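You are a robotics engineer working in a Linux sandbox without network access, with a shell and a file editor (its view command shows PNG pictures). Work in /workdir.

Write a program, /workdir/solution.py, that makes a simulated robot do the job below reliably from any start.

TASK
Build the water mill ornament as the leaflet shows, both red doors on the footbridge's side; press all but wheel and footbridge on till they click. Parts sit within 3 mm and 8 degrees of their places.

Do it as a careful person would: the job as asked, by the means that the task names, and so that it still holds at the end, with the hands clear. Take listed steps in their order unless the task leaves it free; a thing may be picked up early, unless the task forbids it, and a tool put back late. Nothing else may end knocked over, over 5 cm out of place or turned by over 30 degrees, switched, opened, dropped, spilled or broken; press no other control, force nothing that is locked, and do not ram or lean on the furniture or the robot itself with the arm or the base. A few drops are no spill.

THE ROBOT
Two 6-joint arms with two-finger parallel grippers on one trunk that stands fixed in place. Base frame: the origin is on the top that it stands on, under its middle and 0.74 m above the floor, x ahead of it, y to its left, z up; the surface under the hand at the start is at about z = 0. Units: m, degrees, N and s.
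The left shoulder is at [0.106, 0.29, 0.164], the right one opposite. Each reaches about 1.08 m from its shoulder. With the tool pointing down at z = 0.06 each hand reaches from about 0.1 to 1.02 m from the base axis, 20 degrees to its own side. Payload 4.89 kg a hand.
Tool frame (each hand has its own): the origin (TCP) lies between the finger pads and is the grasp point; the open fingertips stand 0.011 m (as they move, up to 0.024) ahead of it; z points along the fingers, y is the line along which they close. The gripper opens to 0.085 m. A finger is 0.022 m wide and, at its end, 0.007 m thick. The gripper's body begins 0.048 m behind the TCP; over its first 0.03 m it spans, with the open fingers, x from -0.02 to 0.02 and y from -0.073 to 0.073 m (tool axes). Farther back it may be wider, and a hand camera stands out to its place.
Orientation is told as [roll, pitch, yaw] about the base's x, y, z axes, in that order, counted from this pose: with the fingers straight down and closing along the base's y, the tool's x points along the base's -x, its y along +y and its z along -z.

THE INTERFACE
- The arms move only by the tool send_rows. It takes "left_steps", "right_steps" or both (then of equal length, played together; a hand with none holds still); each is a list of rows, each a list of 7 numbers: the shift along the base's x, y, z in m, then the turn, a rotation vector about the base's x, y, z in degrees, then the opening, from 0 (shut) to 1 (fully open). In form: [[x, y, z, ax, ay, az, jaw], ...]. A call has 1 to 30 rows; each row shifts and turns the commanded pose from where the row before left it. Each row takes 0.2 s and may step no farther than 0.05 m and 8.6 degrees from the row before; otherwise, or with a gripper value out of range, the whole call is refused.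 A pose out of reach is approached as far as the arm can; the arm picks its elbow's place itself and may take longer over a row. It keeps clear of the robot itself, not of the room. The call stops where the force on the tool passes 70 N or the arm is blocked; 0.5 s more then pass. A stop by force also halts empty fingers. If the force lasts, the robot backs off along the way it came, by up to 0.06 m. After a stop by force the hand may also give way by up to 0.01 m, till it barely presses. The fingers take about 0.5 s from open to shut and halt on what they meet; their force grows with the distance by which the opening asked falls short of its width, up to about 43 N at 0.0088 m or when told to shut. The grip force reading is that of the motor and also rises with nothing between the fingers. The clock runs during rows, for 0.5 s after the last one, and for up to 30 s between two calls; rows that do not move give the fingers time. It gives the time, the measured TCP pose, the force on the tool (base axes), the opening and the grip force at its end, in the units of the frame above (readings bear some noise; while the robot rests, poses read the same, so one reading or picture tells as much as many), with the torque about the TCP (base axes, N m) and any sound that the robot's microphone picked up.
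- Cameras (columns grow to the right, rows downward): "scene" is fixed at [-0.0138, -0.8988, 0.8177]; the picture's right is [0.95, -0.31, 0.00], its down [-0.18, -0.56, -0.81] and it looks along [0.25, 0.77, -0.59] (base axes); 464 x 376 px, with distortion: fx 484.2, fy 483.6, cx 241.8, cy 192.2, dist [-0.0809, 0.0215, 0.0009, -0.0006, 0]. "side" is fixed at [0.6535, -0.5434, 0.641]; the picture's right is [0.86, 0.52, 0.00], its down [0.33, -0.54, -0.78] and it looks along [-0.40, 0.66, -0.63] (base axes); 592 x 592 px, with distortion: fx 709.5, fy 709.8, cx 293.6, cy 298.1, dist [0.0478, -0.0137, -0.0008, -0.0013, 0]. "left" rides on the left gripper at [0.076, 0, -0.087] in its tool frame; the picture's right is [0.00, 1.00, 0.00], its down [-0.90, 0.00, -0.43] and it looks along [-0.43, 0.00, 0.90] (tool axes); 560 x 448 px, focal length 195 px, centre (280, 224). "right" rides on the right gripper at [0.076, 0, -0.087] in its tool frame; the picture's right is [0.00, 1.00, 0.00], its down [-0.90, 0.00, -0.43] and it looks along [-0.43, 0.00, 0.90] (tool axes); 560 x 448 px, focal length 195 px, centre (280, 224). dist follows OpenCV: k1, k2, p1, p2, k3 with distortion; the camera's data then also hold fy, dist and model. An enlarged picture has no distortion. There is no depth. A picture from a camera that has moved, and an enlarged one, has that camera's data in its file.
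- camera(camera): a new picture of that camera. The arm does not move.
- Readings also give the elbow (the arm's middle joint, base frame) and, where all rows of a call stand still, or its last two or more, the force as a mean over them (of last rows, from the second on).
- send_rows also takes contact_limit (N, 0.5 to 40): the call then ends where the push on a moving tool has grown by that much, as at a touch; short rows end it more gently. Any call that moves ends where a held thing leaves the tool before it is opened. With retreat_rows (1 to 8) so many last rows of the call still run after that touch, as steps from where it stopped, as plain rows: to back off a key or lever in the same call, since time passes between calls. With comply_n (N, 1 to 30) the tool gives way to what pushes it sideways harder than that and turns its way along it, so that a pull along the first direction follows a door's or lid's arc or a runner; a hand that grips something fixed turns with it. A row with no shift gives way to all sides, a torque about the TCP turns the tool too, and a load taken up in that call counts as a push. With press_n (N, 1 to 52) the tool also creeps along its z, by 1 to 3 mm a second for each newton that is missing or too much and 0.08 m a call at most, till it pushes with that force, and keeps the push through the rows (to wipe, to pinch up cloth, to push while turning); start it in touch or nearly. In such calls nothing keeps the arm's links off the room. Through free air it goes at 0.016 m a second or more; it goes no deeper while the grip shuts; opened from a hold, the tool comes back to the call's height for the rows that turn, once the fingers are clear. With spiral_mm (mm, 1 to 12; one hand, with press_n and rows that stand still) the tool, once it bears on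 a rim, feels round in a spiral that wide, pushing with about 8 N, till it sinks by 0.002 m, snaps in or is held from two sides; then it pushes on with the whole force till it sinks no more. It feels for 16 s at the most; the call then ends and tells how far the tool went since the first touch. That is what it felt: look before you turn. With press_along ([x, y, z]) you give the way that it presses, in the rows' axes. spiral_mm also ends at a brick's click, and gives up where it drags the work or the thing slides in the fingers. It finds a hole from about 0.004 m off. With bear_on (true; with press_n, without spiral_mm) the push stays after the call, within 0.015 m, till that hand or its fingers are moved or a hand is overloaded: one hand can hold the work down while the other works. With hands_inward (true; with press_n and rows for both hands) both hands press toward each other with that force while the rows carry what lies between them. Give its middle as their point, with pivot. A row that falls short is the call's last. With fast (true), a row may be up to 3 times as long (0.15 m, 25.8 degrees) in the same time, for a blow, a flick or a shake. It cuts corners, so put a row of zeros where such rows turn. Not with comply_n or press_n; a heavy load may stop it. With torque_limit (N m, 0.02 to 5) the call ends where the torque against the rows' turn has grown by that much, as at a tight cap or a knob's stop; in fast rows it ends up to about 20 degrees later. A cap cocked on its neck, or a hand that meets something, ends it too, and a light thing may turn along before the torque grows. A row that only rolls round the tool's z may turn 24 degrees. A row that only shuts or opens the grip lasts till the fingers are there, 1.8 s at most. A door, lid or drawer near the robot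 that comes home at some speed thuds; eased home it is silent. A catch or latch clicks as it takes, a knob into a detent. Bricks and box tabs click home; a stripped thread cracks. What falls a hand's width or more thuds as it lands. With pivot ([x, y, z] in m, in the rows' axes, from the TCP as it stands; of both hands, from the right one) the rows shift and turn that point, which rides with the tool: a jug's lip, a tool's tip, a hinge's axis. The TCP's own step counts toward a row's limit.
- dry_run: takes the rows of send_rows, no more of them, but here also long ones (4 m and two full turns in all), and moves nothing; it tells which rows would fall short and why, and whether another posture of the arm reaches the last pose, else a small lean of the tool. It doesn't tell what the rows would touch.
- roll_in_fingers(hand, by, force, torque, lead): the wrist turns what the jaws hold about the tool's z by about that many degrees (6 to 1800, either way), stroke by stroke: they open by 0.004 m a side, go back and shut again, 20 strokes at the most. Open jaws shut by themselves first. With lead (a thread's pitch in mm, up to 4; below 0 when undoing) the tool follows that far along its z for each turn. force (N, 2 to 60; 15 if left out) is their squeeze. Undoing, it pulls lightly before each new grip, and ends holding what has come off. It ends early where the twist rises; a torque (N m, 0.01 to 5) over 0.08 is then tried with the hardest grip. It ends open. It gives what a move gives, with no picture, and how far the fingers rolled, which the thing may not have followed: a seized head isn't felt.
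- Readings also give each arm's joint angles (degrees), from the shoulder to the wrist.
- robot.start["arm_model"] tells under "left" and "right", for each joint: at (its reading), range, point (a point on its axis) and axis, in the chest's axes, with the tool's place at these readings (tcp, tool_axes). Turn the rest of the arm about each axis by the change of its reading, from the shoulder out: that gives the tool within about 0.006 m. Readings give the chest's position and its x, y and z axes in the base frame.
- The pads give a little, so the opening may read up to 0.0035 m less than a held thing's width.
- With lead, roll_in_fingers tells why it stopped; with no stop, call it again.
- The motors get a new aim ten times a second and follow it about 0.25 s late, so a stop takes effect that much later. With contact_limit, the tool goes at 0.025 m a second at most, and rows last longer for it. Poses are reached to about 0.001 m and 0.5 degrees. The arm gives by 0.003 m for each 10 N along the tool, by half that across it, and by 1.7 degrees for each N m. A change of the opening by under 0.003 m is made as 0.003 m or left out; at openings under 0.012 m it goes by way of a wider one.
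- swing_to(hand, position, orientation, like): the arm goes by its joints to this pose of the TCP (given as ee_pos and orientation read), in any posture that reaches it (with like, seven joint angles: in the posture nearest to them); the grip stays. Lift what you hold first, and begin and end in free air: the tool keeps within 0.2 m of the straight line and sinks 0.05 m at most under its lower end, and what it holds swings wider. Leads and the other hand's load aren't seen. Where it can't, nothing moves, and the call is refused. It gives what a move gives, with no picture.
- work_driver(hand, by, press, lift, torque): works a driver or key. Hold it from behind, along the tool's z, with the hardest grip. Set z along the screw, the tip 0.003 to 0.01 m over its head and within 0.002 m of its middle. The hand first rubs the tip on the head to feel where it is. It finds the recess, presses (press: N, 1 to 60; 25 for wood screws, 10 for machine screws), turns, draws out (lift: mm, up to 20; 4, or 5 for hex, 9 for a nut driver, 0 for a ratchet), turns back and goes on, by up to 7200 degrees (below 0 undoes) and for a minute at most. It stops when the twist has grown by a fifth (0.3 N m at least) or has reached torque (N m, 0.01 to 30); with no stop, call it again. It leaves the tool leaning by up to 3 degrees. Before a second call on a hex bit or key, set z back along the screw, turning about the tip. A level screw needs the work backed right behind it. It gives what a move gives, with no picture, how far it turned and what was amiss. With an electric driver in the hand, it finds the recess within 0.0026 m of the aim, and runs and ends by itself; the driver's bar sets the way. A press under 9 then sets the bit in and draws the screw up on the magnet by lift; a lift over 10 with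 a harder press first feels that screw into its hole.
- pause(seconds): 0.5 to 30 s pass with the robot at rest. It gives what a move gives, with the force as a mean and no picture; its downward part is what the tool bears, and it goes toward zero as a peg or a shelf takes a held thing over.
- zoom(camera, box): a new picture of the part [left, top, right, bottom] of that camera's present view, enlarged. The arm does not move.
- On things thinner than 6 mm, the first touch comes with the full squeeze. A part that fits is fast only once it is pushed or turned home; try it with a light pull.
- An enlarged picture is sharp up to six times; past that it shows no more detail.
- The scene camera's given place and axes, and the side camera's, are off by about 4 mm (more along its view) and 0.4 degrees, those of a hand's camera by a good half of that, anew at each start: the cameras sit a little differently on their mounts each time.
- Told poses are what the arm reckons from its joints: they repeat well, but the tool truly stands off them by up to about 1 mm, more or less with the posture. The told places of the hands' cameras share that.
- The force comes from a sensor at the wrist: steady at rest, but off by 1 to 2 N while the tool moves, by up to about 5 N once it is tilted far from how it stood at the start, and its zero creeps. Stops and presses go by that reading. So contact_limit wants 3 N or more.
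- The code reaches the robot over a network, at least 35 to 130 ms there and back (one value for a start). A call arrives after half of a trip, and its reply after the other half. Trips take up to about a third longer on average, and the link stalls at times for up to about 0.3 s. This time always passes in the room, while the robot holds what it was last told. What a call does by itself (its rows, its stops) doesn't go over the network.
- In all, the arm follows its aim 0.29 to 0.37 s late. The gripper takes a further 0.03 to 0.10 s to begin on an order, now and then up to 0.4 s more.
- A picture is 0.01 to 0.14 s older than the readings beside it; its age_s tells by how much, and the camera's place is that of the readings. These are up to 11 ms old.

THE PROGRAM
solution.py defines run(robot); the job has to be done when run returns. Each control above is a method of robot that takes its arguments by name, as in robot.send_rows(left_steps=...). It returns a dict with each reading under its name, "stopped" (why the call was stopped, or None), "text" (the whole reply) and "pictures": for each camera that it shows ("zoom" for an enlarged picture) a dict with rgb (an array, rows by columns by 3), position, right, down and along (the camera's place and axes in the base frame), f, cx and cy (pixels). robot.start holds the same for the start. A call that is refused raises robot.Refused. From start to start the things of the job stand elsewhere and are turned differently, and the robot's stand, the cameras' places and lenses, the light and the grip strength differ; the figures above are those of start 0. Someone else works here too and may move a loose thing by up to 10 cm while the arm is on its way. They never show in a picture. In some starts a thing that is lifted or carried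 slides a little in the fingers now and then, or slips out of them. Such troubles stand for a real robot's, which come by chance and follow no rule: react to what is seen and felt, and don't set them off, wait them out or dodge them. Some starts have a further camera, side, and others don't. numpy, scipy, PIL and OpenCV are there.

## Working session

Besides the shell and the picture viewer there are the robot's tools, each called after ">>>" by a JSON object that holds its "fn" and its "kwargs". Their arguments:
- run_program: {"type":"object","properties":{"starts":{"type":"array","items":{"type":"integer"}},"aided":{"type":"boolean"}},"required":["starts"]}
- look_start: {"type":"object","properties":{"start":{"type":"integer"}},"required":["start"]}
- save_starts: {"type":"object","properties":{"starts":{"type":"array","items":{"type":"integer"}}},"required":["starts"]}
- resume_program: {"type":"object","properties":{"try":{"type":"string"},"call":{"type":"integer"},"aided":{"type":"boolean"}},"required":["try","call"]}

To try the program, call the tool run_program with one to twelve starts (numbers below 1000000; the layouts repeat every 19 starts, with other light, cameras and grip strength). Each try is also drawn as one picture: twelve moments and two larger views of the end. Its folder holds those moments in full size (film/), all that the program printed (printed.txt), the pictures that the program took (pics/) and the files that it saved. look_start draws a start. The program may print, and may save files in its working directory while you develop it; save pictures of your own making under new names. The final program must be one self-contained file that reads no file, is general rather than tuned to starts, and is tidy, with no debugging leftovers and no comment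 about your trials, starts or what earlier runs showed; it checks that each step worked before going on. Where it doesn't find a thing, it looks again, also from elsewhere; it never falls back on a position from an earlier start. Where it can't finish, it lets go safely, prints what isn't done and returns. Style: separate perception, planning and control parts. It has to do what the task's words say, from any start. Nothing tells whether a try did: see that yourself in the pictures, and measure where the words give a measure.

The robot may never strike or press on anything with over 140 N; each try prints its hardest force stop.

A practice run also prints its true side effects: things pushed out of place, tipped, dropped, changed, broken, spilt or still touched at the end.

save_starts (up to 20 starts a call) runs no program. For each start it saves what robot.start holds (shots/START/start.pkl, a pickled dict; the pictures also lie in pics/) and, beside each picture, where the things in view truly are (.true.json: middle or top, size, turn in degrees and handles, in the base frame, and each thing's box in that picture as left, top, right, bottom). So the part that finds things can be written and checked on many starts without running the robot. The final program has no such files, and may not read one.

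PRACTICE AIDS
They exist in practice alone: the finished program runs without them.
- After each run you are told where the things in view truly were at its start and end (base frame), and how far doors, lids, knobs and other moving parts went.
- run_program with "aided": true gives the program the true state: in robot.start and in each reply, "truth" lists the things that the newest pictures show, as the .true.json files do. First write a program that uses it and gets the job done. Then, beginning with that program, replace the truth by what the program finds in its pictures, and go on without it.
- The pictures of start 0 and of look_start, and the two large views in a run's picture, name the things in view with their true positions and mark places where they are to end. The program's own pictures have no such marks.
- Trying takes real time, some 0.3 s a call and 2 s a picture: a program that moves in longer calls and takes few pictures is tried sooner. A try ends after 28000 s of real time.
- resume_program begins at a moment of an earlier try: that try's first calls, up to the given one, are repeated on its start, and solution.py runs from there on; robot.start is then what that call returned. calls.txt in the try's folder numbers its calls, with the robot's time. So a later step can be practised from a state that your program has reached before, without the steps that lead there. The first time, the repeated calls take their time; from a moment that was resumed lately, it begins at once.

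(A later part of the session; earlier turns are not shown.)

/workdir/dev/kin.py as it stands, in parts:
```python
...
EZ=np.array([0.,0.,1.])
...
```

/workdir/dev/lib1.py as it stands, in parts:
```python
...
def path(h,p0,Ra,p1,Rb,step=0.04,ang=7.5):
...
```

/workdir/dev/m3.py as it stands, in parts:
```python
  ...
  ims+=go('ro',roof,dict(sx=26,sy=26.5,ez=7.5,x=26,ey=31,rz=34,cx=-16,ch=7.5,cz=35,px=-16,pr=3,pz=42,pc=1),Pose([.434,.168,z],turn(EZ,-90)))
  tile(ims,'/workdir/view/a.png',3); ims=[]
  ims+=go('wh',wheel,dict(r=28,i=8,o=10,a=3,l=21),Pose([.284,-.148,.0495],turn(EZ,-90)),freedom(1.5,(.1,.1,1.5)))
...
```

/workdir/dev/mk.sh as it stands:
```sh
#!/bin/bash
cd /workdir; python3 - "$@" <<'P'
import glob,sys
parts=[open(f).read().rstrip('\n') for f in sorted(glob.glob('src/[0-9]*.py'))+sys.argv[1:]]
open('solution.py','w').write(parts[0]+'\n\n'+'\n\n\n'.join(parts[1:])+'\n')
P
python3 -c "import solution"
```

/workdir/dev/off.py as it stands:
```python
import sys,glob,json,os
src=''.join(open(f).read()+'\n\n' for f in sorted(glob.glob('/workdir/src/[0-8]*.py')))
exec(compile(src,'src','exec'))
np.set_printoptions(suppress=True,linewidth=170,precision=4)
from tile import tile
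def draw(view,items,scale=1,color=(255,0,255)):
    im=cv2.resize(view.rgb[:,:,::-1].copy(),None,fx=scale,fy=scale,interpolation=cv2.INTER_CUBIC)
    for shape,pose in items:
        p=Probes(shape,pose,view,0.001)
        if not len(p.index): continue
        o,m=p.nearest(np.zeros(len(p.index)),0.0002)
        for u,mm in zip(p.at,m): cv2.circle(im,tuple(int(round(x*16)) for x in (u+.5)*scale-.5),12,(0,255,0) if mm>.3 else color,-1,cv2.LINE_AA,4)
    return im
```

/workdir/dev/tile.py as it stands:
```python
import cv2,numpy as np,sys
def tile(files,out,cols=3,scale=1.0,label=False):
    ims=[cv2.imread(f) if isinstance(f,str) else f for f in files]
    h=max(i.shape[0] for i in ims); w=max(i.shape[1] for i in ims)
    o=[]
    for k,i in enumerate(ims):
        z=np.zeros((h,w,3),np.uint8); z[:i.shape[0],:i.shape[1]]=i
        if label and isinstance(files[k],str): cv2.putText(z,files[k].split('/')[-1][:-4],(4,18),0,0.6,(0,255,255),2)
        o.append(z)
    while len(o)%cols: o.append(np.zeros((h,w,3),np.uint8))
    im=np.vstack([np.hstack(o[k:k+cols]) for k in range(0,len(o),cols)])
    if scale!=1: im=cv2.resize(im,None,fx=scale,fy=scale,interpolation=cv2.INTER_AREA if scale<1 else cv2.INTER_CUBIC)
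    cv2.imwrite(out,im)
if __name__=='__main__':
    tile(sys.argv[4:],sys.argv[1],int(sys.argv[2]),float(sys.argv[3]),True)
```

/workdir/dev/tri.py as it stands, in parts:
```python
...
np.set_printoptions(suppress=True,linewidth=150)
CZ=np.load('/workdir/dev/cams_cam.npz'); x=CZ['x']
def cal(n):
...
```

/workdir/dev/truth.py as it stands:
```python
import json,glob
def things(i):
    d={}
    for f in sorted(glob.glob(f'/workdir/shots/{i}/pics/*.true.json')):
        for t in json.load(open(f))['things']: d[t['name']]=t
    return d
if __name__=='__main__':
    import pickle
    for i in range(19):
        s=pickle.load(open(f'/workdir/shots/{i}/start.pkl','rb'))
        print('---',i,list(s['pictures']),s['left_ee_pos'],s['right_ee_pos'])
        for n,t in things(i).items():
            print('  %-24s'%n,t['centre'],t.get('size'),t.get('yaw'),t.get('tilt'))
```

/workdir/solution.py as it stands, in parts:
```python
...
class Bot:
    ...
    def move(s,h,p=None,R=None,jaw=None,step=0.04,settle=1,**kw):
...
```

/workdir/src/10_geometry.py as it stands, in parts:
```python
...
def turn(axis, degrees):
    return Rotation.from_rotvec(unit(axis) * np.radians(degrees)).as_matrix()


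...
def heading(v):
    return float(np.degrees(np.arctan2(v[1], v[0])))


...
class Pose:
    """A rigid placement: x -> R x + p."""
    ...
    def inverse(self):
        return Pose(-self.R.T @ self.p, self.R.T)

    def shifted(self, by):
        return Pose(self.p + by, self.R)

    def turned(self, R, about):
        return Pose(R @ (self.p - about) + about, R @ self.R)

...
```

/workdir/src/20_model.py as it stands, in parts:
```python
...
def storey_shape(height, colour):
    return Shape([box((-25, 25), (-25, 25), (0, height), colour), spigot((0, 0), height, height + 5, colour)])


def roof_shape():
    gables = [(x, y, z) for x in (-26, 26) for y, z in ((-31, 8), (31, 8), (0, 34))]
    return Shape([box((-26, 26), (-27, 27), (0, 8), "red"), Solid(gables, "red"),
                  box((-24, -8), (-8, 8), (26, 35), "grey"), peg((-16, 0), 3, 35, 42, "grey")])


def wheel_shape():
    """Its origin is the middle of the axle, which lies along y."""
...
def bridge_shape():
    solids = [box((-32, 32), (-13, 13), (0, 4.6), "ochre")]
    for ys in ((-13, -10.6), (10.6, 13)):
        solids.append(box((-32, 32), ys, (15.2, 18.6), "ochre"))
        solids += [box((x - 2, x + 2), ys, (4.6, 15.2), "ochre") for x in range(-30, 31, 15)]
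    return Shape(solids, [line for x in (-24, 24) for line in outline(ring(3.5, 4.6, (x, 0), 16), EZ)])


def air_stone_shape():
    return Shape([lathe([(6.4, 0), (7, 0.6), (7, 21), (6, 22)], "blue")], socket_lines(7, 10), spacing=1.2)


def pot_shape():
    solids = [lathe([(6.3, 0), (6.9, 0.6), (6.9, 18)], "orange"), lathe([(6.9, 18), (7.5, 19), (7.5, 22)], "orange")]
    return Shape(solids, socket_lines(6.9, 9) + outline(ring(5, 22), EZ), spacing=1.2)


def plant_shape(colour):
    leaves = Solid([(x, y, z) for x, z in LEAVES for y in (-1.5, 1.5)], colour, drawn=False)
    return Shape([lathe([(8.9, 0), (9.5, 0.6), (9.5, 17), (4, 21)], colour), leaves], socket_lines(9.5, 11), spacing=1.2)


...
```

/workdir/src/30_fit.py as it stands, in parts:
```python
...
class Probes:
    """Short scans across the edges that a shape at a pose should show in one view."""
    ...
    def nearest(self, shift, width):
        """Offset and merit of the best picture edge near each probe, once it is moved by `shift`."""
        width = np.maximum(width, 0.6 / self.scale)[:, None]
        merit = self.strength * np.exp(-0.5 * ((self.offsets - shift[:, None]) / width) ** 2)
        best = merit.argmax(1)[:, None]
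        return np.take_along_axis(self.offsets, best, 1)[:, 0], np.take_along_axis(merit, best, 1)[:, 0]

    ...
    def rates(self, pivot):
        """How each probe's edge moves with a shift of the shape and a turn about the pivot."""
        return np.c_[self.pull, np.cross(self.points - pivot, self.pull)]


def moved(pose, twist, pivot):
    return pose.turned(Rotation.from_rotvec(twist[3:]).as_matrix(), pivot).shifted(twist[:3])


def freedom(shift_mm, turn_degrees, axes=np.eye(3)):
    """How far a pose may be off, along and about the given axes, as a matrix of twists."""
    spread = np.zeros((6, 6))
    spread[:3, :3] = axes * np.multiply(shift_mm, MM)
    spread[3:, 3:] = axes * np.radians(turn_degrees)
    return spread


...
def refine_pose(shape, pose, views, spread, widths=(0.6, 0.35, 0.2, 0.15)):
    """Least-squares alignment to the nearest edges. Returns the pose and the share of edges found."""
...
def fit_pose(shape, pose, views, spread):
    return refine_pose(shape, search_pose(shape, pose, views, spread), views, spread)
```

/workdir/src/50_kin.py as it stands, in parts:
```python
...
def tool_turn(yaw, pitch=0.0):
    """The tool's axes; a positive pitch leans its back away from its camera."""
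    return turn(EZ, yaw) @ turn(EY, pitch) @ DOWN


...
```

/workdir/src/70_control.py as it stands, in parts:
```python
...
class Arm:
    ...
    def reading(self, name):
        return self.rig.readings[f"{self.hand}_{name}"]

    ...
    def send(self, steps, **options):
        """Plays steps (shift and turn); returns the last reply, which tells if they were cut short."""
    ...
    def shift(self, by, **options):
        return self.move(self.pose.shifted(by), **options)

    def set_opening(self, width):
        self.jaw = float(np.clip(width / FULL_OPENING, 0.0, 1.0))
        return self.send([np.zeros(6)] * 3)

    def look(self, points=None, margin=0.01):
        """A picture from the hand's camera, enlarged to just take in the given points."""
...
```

```bash
cd /workdir; cat > dev/maps.py <<'P'
import sys; sys.path.insert(0,'/workdir/dev')
from off import *
from truth import things
def rect(c,s,yaw):
    R=turn(EZ,yaw)[:2,:2]; return np.array([[a*s[0]/2,b*s[1]/2] for a,b in((-1,-1),(1,-1),(1,1),(-1,1))])@R.T+c[:2]
ims=[]
S=520
def px(p): p=np.atleast_2d(p); return np.c_[(0.48-p[:,1])*S,(0.72-p[:,0])*S].astype(np.int32)
for i in range(19):
    im=np.full((int(0.72*S),int(0.96*S),3),255,np.uint8); t=things(i)
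    col={'ornament rock base':(120,120,120),'blue project board':(250,200,150),'water mill leaflet':(200,200,200),'mill roof':(0,0,160),'green plastic plant':(0,180,0),'red plastic plant':(0,0,255),'air stone':(255,0,0),'chimney pot':(0,120,255)}
    for n in ['blue project board']+[k for k in t if k!='blue project board']:
        d=t[n]; c=np.array(d['centre'])
        if 'corners' in d and 'towel' in n: cv2.polylines(im,[px(np.array(d['corners']))],True,(0,160,255),1); continue
        if not d.get('size') or d.get('yaw') is None: continue
        s=d['size']
        if d.get('tilt',0)>60: s=[s[0],s[2]]
        P=rect(c,s,d['yaw'])
        if 'rock' in n:
            R=turn(EZ,d['yaw'])[:2,:2]; o=c[:2]-R@np.array([-.001,.0026])
            P=np.array(ROCK_OUTLINE)*MM@R.T+o
            cv2.polylines(im,[px(P)],True,(60,60,60),1)
            for q,cc in((GREEN_PEG,(0,180,0)),(RED_PEG,(0,0,255)),(MILL,(0,0,0)),(NOZZLE,(255,0,0)),(BRIDGE_PEGS[0],(0,100,150)),(BRIDGE_PEGS[1],(0,100,150))): cv2.circle(im,tuple(px(R@np.array(q)*MM+o)[0]),3,cc,-1)
            continue
        if n in('blue project board',): cv2.fillPoly(im,[px(P)],col[n])
        else: cv2.polylines(im,[px(P)],True,col.get(n,(0,60,100)),1)
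    cv2.circle(im,tuple(px([0,0])[0]),int(.045*S),(0,0,0),1)
    cv2.putText(im,str(i),(5,25),0,0.8,(0,0,0),2); cv2.rectangle(im,(0,0),(im.shape[1]-1,im.shape[0]-1),(0,0,0))
    ims.append(im)
tile(ims,'/workdir/view/a.png',4)
P
python3 dev/maps.py
```

```text
Traceback (most recent call last):
  File "/workdir/dev/maps.py", line 13, in <module>
    d=t[n]; c=np.array(d['centre'])
      ~^^^
KeyError: 'blue project board'
```

View /workdir/view/a.png

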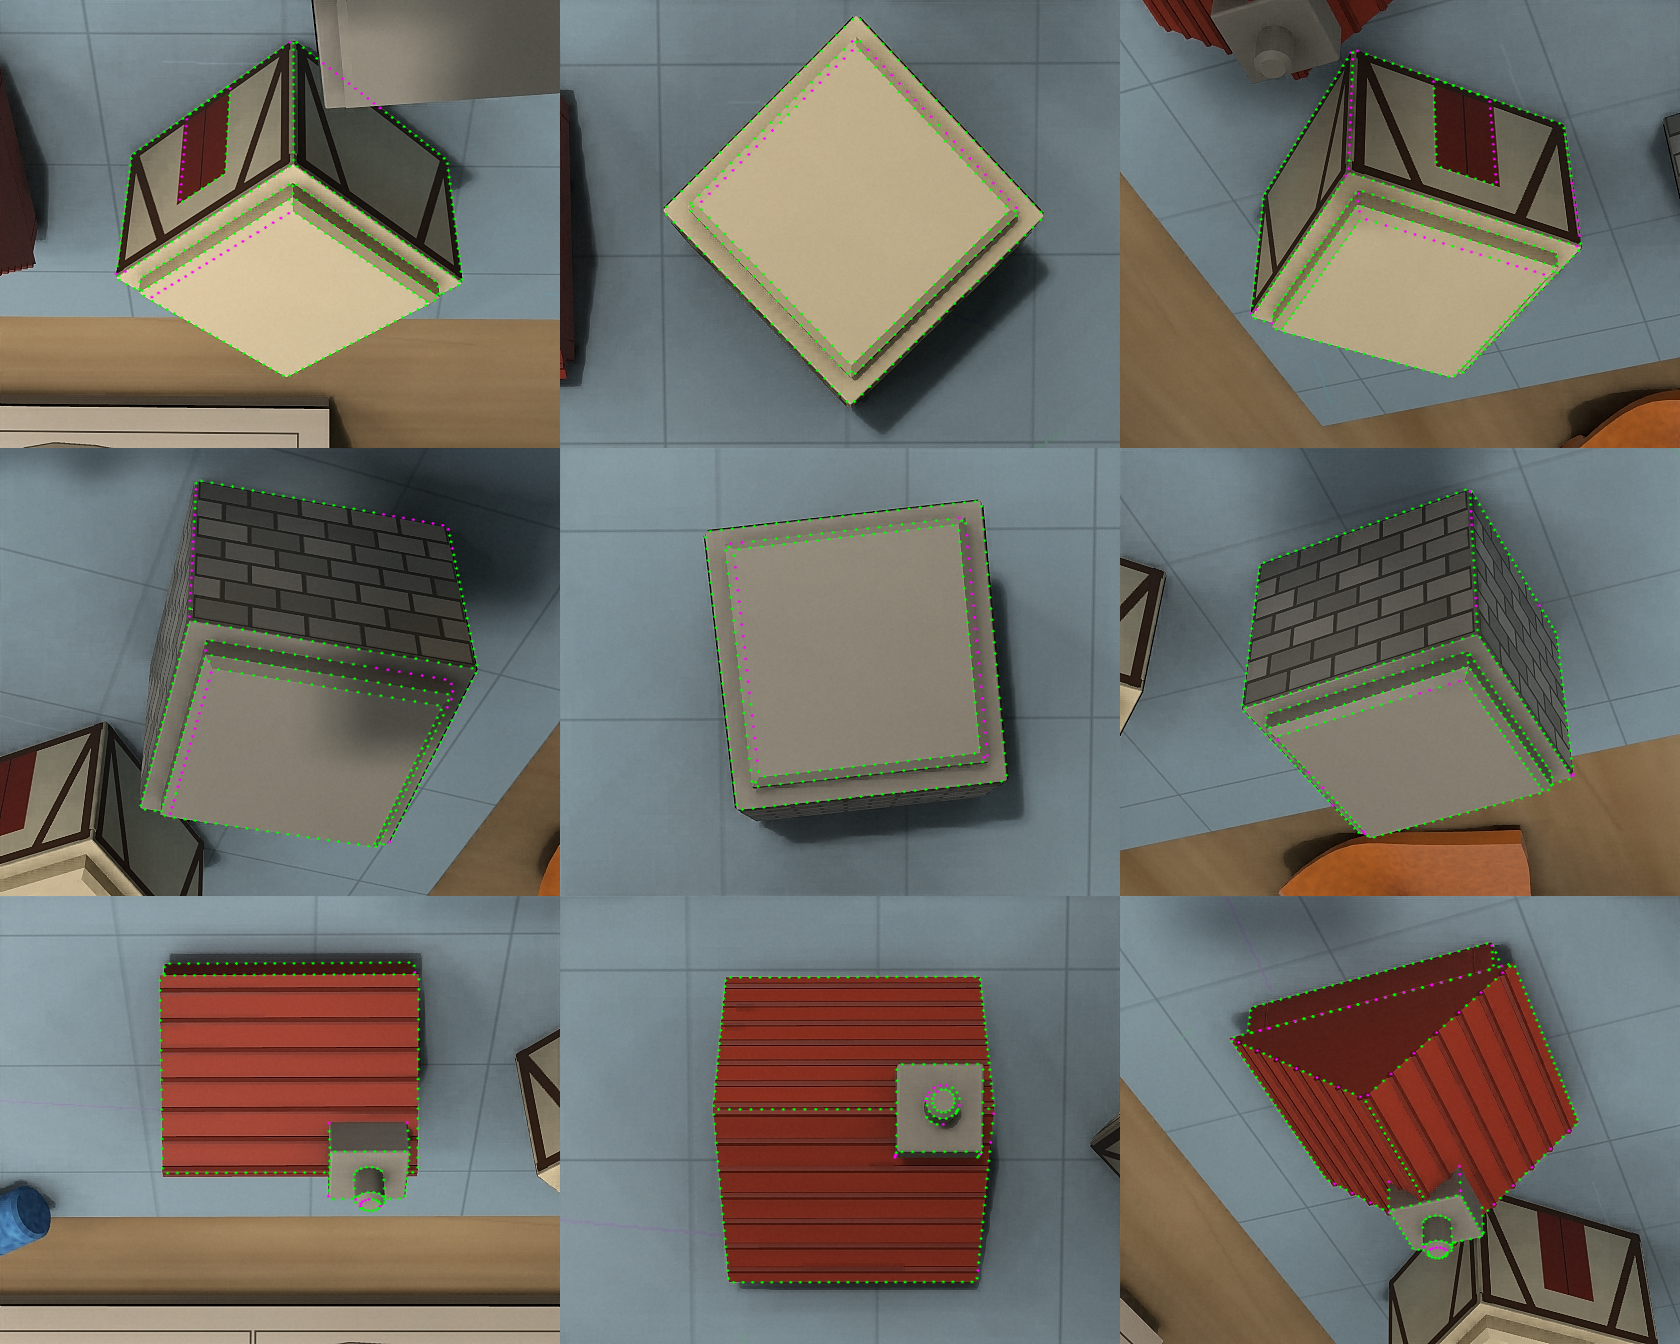

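```bash
cd /workdir; python3 - <<'P'
import sys; sys.path.insert(0,'dev')
from truth import things
import collections
c=collections.defaultdict(list)
for i in range(19):
    for n in things(i): c[n].append(i)
for n,v in c.items(): print(n,len(v),v if len(v)<19 else '')
P
sed -i "s/for n in \['blue project board'\]+/for n in [k for k in t if k=='blue project board']+/" dev/maps.py; python3 dev/maps.py
```

```text
ornament rock base 19 
mill wheel 19 
footbridge 19 
air stone 19 
stone mill storey 19 
timbered mill storey 19 
mill roof 19 
chimney pot 19 
green plastic plant 19 
red plastic plant 19 
water mill leaflet 19 
orange towel 16 [0, 2, 3, 4, 5, 6, 7, 8, 9, 10, 11, 12, 13, 14, 15, 17]
blue project board 18 [0, 1, 2, 3, 4, 5, 6, 7, 8, 9, 10, 11, 12, 13, 14, 15, 16, 17]
wooden wheel rest 18 [0, 1, 2, 3, 4, 5, 6, 7, 8, 9, 10, 11, 12, 13, 14, 15, 16, 17]
```

View /workdir/view/a.png

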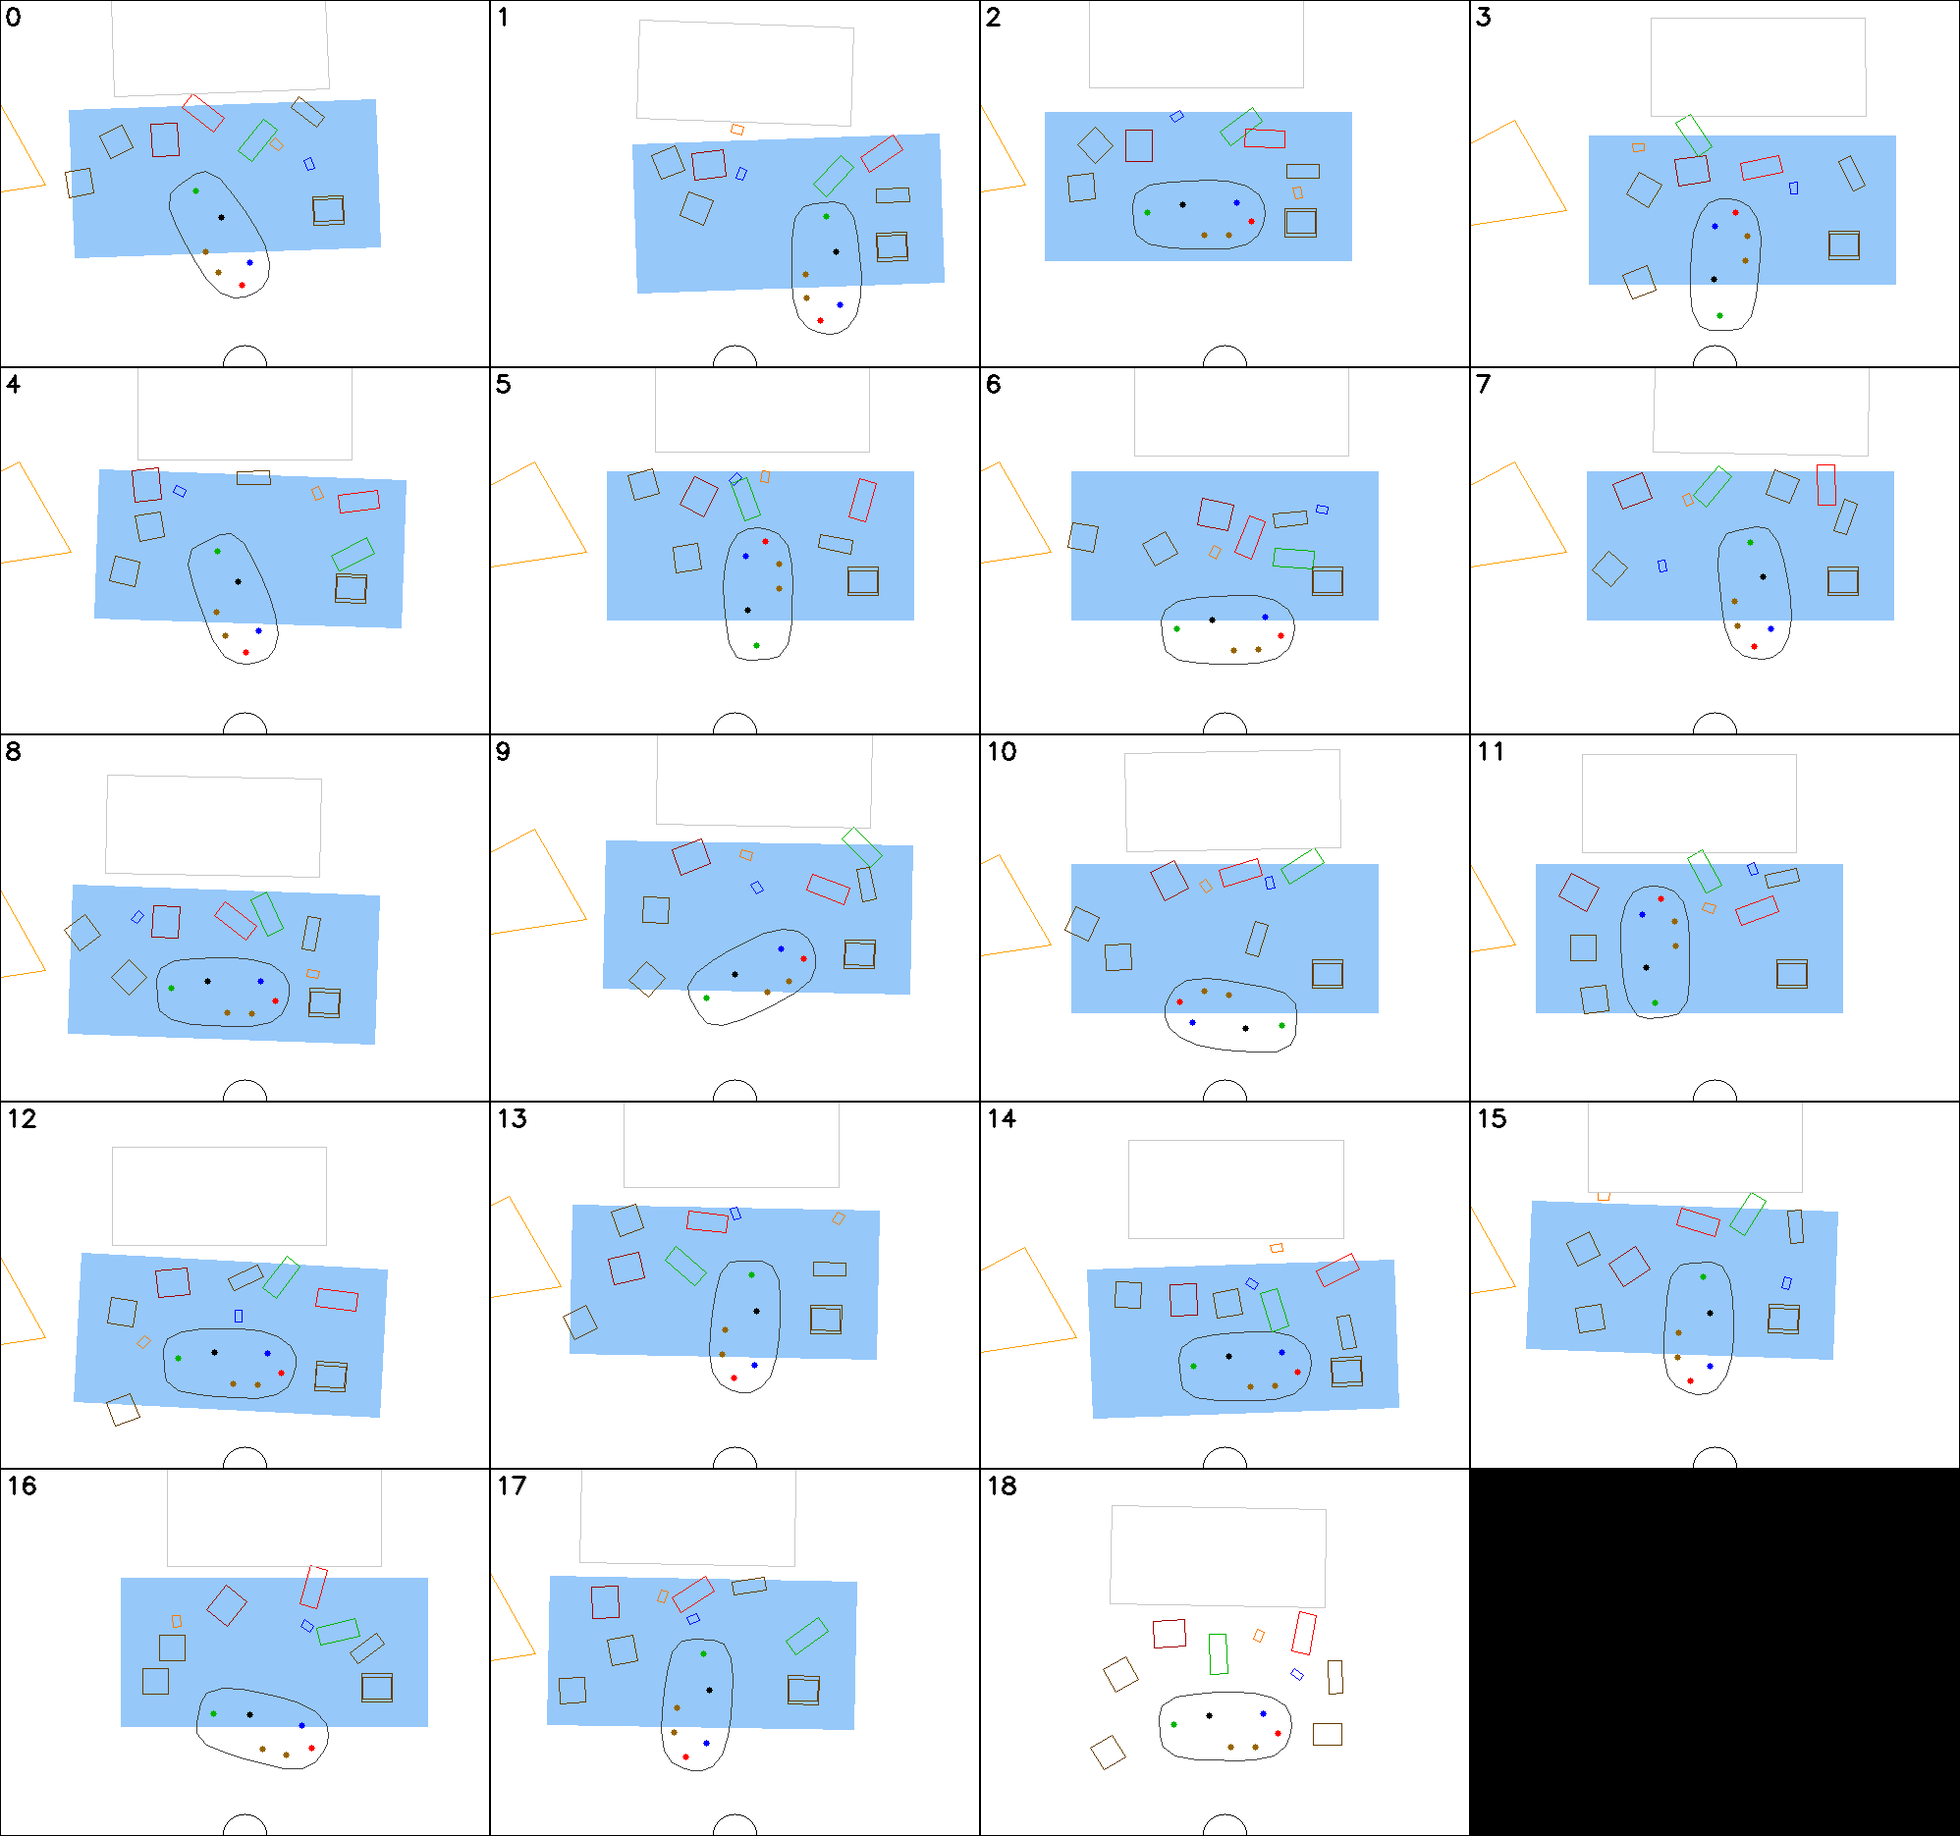

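```bash
cd /workdir; ls shots/18/pics; python3 dev/tile.py view/a.png 2 1 shots/18/pics/000_scene.png shots/18/pics/000_right.png shots/10/pics/000_scene.png shots/6/pics/000_scene.png; python3 dev/truth.py | sed -n '/--- 18/,$p'; cat runs/005_start2/calls.txt | head -8; cat dev/lib1.py | head -60
```

```text
000_left.json
000_left.png
000_left.true.json
000_right.json
000_right.png
000_right.true.json
000_scene.json
000_scene.png
000_scene.true.json
000_side.json
000_side.png
000_side.true.json
--- 18 ['scene', 'right', 'left', 'side'] [0.5654, 0.2421, 0.3536] [0.5316, -0.1793, 0.3292]
  ornament rock base       [0.22, -0.001, 0.038] [0.262, 0.137, 0.058] -90.0 0
  mill wheel               [0.2, -0.2, 0.047] [0.056, 0.042, 0.056] -90.0 0
  footbridge               [0.312, -0.216, 0.019] [0.064, 0.026, 0.019] 2.0 0
  air stone                [0.317, -0.141, 0.016] [0.014, 0.014, 0.022] 142.0 90
  stone mill storey        [0.164, 0.229, 0.032] [0.05, 0.05, 0.045] -59.0 0
  timbered mill storey     [0.317, 0.204, 0.029] [0.05, 0.05, 0.039] -62.0 0
  mill roof                [0.397, 0.109, 0.03] [0.052, 0.062, 0.042] 3.0 0
  chimney pot              [0.393, -0.066, 0.016] [0.015, 0.015, 0.022] -113.0 88
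  green plastic plant      [0.357, 0.013, 0.015] [0.034, 0.019, 0.078] 92.0 97
  red plastic plant        [0.398, -0.155, 0.015] [0.034, 0.019, 0.078] 79.0 99
  water mill leaflet       [0.548, 0.013, 0.133] [0.42, 0.193, 0.265] -91.0 0
1 2.3 s send_rows
2 6.4 s send_rows
3 8.6 s send_rows
4 10.5 s send_rows
5 10.5 s zoom
6 10.6 s camera
7 14.5 s send_rows
8 16.4 s send_rows
import numpy as np
from scipy.spatial.transform import Rotation as Rot
EZ=np.array([0.,0.,1.])
ARM_BASE=np.array([0.06,-0.42,0.164]); UPPER,FORE,SIDEWAYS,WRIST,TOOL=0.425,0.392,0.134,0.100,0.242
def ik(hand,p,R):
    m=np.array([1.,-1.,1.]) if hand=='left' else np.ones(3)
    t=R[:,2]*m; tx=R[:,0]*m; w3=p*m-TOOL*t-ARM_BASE
    r=np.hypot(w3[0],w3[1])
    q1=np.arctan2(w3[1],w3[0])-np.arcsin(SIDEWAYS/r)
    f=np.array([np.cos(q1),np.sin(q1),0]); n=np.array([-f[1],f[0],0])
    q6=np.arccos(t@n); phi=np.arctan2(-t@f,-t[2]); w=np.cos(phi)*f-np.sin(phi)*EZ
    w2=w3-WRIST*w; a,h=w2@f,w2[2]
    c=(a*a+h*h-UPPER**2-FORE**2)/(2*UPPER*FORE)
    if abs(c)>1: return None
    q4=np.arccos(c); q2=np.arctan2(a,h)-np.arctan2(FORE*np.sin(q4),UPPER+FORE*c)
    q7=np.arctan2(np.cross(-w,tx)@t,-w@tx)
    s=1
    return np.degrees([s*q1,q2,0,q4,q2+q4-phi,q6,s*q7])

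import json,cv2
R0=np.diag([-1.,1.,-1.])
def rpy2R(o): return Rot.from_euler('xyz',o,degrees=True).as_matrix()@R0
def Rz(a): return Rot.from_euler('z',a,degrees=True).as_matrix()
def toolR(yaw,pitch=0): return Rz(yaw)@Rot.from_euler('y',pitch,degrees=True).as_matrix()@R0
def split(R):
    t=R[:,2]; ax=np.cross(-EZ,t); s=np.linalg.norm(ax)
    sw=ax/max(s,1e-9)*np.arctan2(s,-t[2]); Y=Rot.from_rotvec(-sw).as_matrix()@R@R0
    return sw,np.degrees(np.arctan2(Y[1,0],Y[0,0]))
def path(h,p0,Ra,p1,Rb,step=0.04,ang=7.5):
    s0,y0=split(Ra); s1,y1=split(Rb); d=(y1-y0+180)%360-180
    for dy in (d,d-360*np.sign(d)):
        n=int(max(1,np.ceil(np.linalg.norm(p1-p0)/step),np.ceil(np.hypot(dy,1.2*np.degrees(np.linalg.norm(s1-s0)))/ang)))
        out=[(p0+(p1-p0)*k/n,Rot.from_rotvec(s0+(s1-s0)*k/n).as_matrix()@Rz(y0+dy*k/n)@R0) for k in range(n+1)]
        q=[ik(h,*o) for o in out]
        if any(x is None for x in q): continue
        q=np.array(q)
        if np.abs(np.diff(q[:,6])).max()<90 and abs(q[1:,6]).max()<174: return out
    return None
CAMP=np.array([0.076,0,-0.088]); CAMR=np.array([[0,1,0],[-0.9026,0,-0.4305],[-0.4305,0,0.9026]])
class Bot:
    def __init__(s,robot):
        s.r=robot; s.last=robot.start; s.jaw={'left':1.,'right':1.}
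    def pose(s,h): return np.array(s.last[h+'_ee_pos']),rpy2R(s.last[h+'_orientation'])
    def move(s,h,p=None,R=None,jaw=None,step=0.04,settle=1,**kw):
        p0,Ra=s.pose(h)
        if R is None: R=Ra
        if p is None: p=p0
        if jaw is not None: s.jaw[h]=jaw
        P=path(h,p0,Ra,np.array(p,float),R,step)
        if P is None: print('no path',h,p); return None
        rows=[[float(x) for x in list(b[0]-a[0])+list(Rot.from_matrix(b[1]@a[1].T).as_rotvec(degrees=True))+[s.jaw[h]]] for a,b in zip(P,P[1:])]+[[0,0,0,0,0,0,s.jaw[h]]]*settle
        for k in range(0,len(rows),30):
            s.last=s.r.send_rows(**{h+'_steps':rows[k:k+30]},**kw)
            if s.last['stopped']: print('STOP',s.last['stopped']); break
        return s.last
    def save(s,name,rep,cam):
        p=rep['pictures'][cam]
        cv2.imwrite(name+'.png',p['rgb'][:,:,::-1])
        d={k:(np.array(v).tolist()) for k,v in p.items() if k!='rgb'}
        for k in ('left_ee_pos','right_ee_pos','left_orientation','right_orientation','left_opening','right_opening'): d[k]=s.last[k]
```

View /workdir/view/a.png

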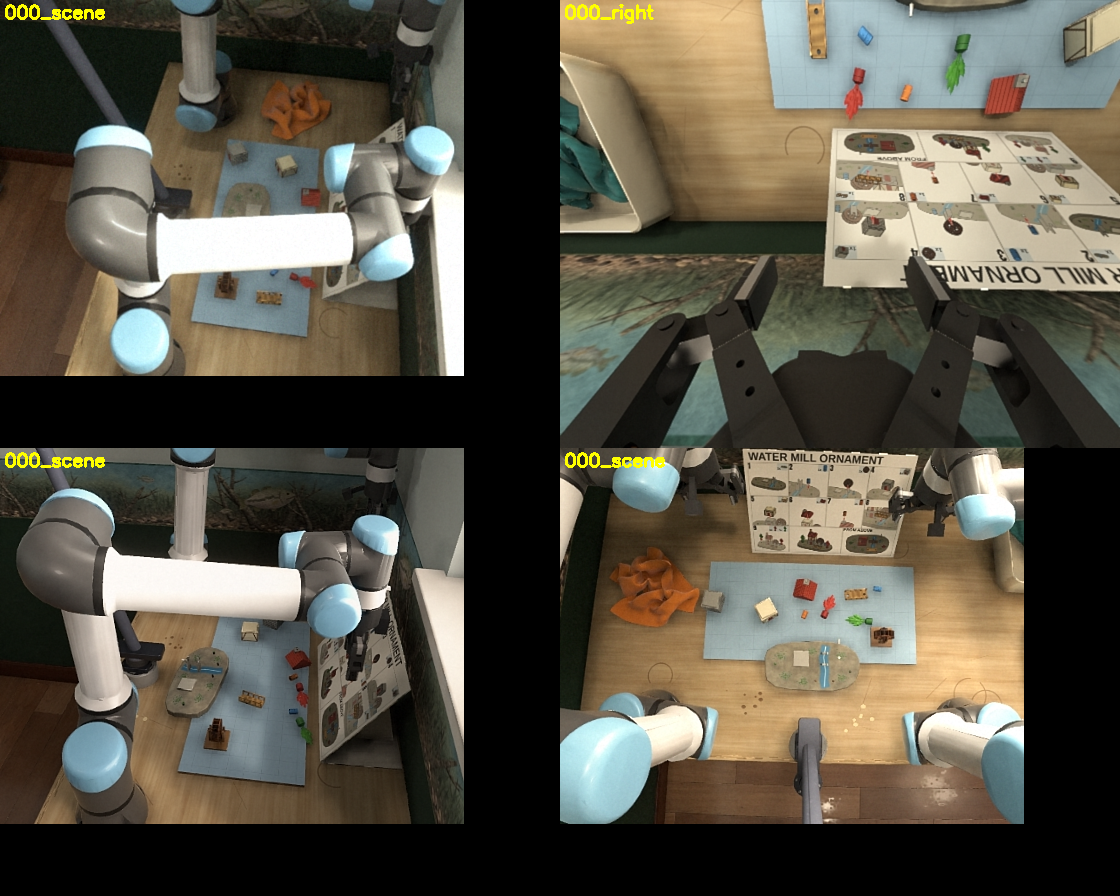

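```bash
cd /workdir; grep -n "left" solution.py | tail -8; cat >> src/30_fit.py <<'P'


def fit_mount(shape, pose, views, mount, spread):
    """The camera's place on the hand and the shape's pose that make all the views agree."""
    seen = [fit_pose(shape, pose, [view], freedom(2.0, 0.6)) for view in views]
    prior = np.block([[spread, np.zeros((6, 6))], [np.zeros((6, 6)), freedom(2.0, 0.4)]])
    pivot, rows, offsets = pose(shape.middle), [], []
    for view, (found, share) in zip(views, seen):
        probes = Probes(shape, found, view, 1 * MM)
        root = np.sqrt(probes.weights / max(probes.weights.sum(), 1.0) * share * 8) / (0.1 * MM)
        by_mount = -probes.rates(view.camera.p) @ np.kron(np.eye(2), view.tool.R)
        rows.append(np.c_[probes.rates(pivot), by_mount] @ prior * root[:, None])
        offsets.append(((probes.points - pose(shape.points[probes.index])) * probes.pull).sum(1) * root)
    rows, offsets = np.vstack(rows), np.concatenate(offsets)
    step = prior @ np.linalg.solve(rows.T @ rows + np.eye(12), rows.T @ offsets)
    return moved(mount, step[6:], mount.p), moved(pose, step[:6], pivot)
P
cat > dev/x.py <<'P'
import pickle, time
np.set_printoptions(suppress=True,linewidth=170,precision=4)
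SH={'base':ROCK,'stone':storey_shape(40,'grey'),'timber':storey_shape(34,'cream'),'roof':roof_shape(),'wheel':wheel_shape(),'bridge':bridge_shape(),
    'air':air_stone_shape(),'pot':pot_shape(),'green':plant_shape('green'),'red':plant_shape('red'),'rest':REST}
TN={'base':'ornament rock base','stone':'stone mill storey','timber':'timbered mill storey','roof':'mill roof','wheel':'mill wheel','bridge':'footbridge','air':'air stone','pot':'chimney pot','green':'green plastic plant','red':'red plastic plant','rest':'wooden wheel rest'}
def tpose(rig,n,flip=1):
    t=[x for x in rig.readings['truth'] if x['name']==TN[n]]
    if not t: return None
    t=t[0]; R=turn(EZ,t['yaw'])
    if t['tilt']>45: R=R@turn(EX,flip*t['tilt'])
    mid=SH[n].middle if n!='base' else np.array([-.001,.0026,.029])
    return Pose(np.array(t['centre'])-R@mid,R)
def ps(P): return '[%s] rpy %s'%(' '.join('%.2f'%x for x in P.p*1000),' '.join('%.2f'%x for x in Rotation.from_matrix(P.R).as_euler('xyz',degrees=True)))
def tell(tag,arm,r=None,text=False):
    print(tag,'t=%.1f'%arm.rig.readings['t'],'p',np.round(arm.pose.p*1000,1),'o',arm.reading('orientation'),'F',arm.force,'T',arm.reading('torque'),'op',arm.opening,'g',arm.reading('finger_force'),r and r['stopped'] or '')
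    if text: print('   TEXT:',r['text'])
NV=[0]
def keep(view,tag,items=()):
    NV[0]+=1
    pickle.dump(dict(rgb=view.rgb,f=view.f,cx=view.centre[0]+.5,cy=view.centre[1]+.5,cam=(view.camera.p,view.camera.R),tool=(view.tool.p,view.tool.R),opening=getattr(view,'opening',None)),open('v%03d_%s.pkl'%(NV[0],tag),'wb'))
    im=view.rgb[:,:,::-1].copy()
    for shape,pose in items:
        p=Probes(shape,pose,view,0.001)
        if not len(p.index): continue
        o,m=p.nearest(np.zeros(len(p.index)),0.0002)
        for u,mm in zip(p.at,m): cv2.circle(im,tuple(int(round(x*16)) for x in u),12,(0,255,0) if mm>.3 else (255,0,255),-1,cv2.LINE_AA,4)
    cv2.imwrite('v%03d_%s.jpg'%(NV[0],tag),im)
def over(arm,target,yaw,height,pitch=0,off=0.0):
    R=tool_turn(yaw,pitch); return Pose(np.array(target)+[0,0,height]-R@np.array([0.076-off,0,0])*[1,1,0],R)
def calibrate(rig,arm):
    arm.look(); B=tpose(rig,'base')
    views=[]
    for yaw in (0,90,180,-90):
        try: arm.move(over(arm,B.p,yaw,0.13,off=0.05))
        except Setback as e: print('cal',yaw,e); continue
        views.append(arm.look(B(ROCK.corners),0.005)); 
    B=tpose(rig,'base'); B.p[2]=BOARD_TOP
    m0=arm.mount
    arm.mount,B=fit_mount(ROCK,B,views,arm.mount,freedom((3,3,0.05),(0.05,0.05,2)))
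    print('mount',ps(m0),'->',ps(arm.mount)); print('base',ps(B))
    for v in views:
        v.camera=v.tool@arm.mount
        P,s=refine_pose(ROCK,B,[v],freedom((1,1,0.3),(0.1,0.1,0.5))); print('  view',ps(P),'%.2f'%s); keep(v,'cal',[(ROCK,B)])
    return B
def begin(robot):
    rig=Rig(robot); L=Arm(rig,'left'); A=Arm(rig,'right')
    if L.pose.p[1]<0.55:
        L.move(Pose([L.pose.p[0],L.pose.p[1],0.36],DOWN),Pose([0.36,0.58,0.36],DOWN))
        A.move(Pose([A.pose.p[0],A.pose.p[1],0.33],DOWN),Pose([0.36,-0.05,0.33],DOWN))
    return rig,L,A
def seeit(rig,arm,n,P,yaw,h=0.09,spread=None,tag=None):
    arm.move(over(arm,P(SH[n].middle),yaw,h,off=0.05))
    v=arm.look(P(SH[n].corners),0.012)
    Q,s=fit_pose(SH[n],P,[v],freedom((1.5,1.5,0.2),(0.3,0.3,1.5)) if spread is None else spread); keep(v,tag or n,[(SH[n],Q)])
    print('see',n,ps(Q),'%.2f'%s); return Q
def inhand(arm,n,G,spread=None):
    P=arm.pose@G; v=arm.look(P(SH[n].corners),0.01)
    Q,s=fit_pose(SH[n],P,[v],freedom(1.0,1.5) if spread is None else spread); keep(v,'hand_'+n,[(SH[n],Q)])
    G2=arm.pose.inverse()@Q; print('inhand',n,ps(G),'->',ps(G2),'%.2f'%s); return G2
P
cat > dev/e1.py <<'P'
def run(robot):
    rig,L,A=begin(robot)
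    print([k for k in robot.start])
    B=calibrate(rig,A)
    A.move(Pose([0.36,0.2,0.25],DOWN)); A.look(); P=tpose(rig,'stone')
    yaw=heading(P.R[:,0])+180
    P=seeit(rig,A,'stone',P,yaw)
    T=Pose(P([0,0,0.036]),tool_turn(yaw))
    A.set_opening(0.066)
    A.move(T.shifted([0,0,0.06]),T); tell('down',A)
    r=A.set_opening(0.0); tell('shut',A,r,True)
    G=A.pose.inverse()@P
    r=A.shift([0,0,0.1],settle=3); tell('lift',A,r)
    G=inhand(A,'stone',G)
    goal=B@Pose([MILL[0]*MM,MILL[1]*MM,0.018])
    T=goal@G.inverse()
    A.move(Pose([T.p[0],T.p[1],A.pose.p[2]],T.R),T.shifted([0,0,0.03]))
    v=A.look(B(ROCK.corners)); B2,s=refine_pose(ROCK,B,[v],freedom((1,1,0.3),(0.1,0.1,0.5))); keep(v,'hover',[(ROCK,B2)]); print('base again',ps(B2),s)
    G=inhand(A,'stone',G)
    goal=B2@Pose([MILL[0]*MM,MILL[1]*MM,0.018]); T=goal@G.inverse()
    r=A.move(T.shifted([0,0,0.009]),settle=3); tell('above',A,r); print('target',T.p*1000)
    r=A.move(T.shifted([0,0,-0.002]),step=0.001,contact_limit=4); tell('touch',A,r,True)
    for f in (5,10,15,20,25,30,40,50):
        r=A.send([np.zeros(6)]*5,press_n=f); tell('press%d'%f,A,r,True)
        if 'lick' in r['text']: break
    print([k for k in r])
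    A.set_opening(0.062); A.shift([0,0,0.08])
    P=seeit(rig,A,'stone',goal,heading(goal.R[:,0]),spread=freedom(1.5,1.0)); print('rel',ps(B2.inverse()@P))
    # lift the base by its post
    yaw=heading(B.R[:,0])
    T=Pose(B([0.030,0.003,0.052]),tool_turn(yaw))
    A.set_opening(0.016); A.move(T.shifted([0,0,0.07]),T); tell('post',A)
    r=A.set_opening(0.0); tell('shut',A,r)
    r=A.shift([0,0,0.015],step=0.003,settle=4); tell('lift',A,r,True)
    v=A.look(B(ROCK.corners)); B3,s=fit_pose(ROCK,B.shifted([0,0,0.013]),[v],freedom(2,2)); keep(v,'lifted',[(ROCK,B3)]); print('base lifted',ps(B3),s)
    T2=A.pose.turned(turn(EZ,35),B.p).shifted([-0.07,0,0])
    r=A.move(T2,step=0.01,settle=3); tell('moved',A,r)
    r=A.shift([0,0,-0.016],step=0.002,contact_limit=8); tell('down',A,r)
    A.set_opening(0.016); A.shift([0,0,0.15])
P
bash dev/mk.sh dev/x.py dev/e1.py
```

```text
6:    m=np.array([1.,-1.,1.]) if hand=='left' else np.ones(3)
42:        s.r=robot; s.last=robot.start; s.jaw={'left':1.,'right':1.}
60:        for k in ('left_ee_pos','right_ee_pos','left_orientation','right_orientation','left_opening','right_opening'): d[k]=s.last[k]
75:    b.move('left',[0.35,0.30,0.28]); b.move('left',[0.35,0.20,0.18],toolR(-90,-64.5))
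78:    b.zoom_at('left',c,0.25,'gx'); b.snap('left','gxw')
82:        b.zoom_at('left',c-[0,0,0.015],0.19,f'gy{w}')
84:    b.move('left',[0.35,0.30,0.28]); b.move('left',[0.40,0.45,0.33],toolR(0))
```

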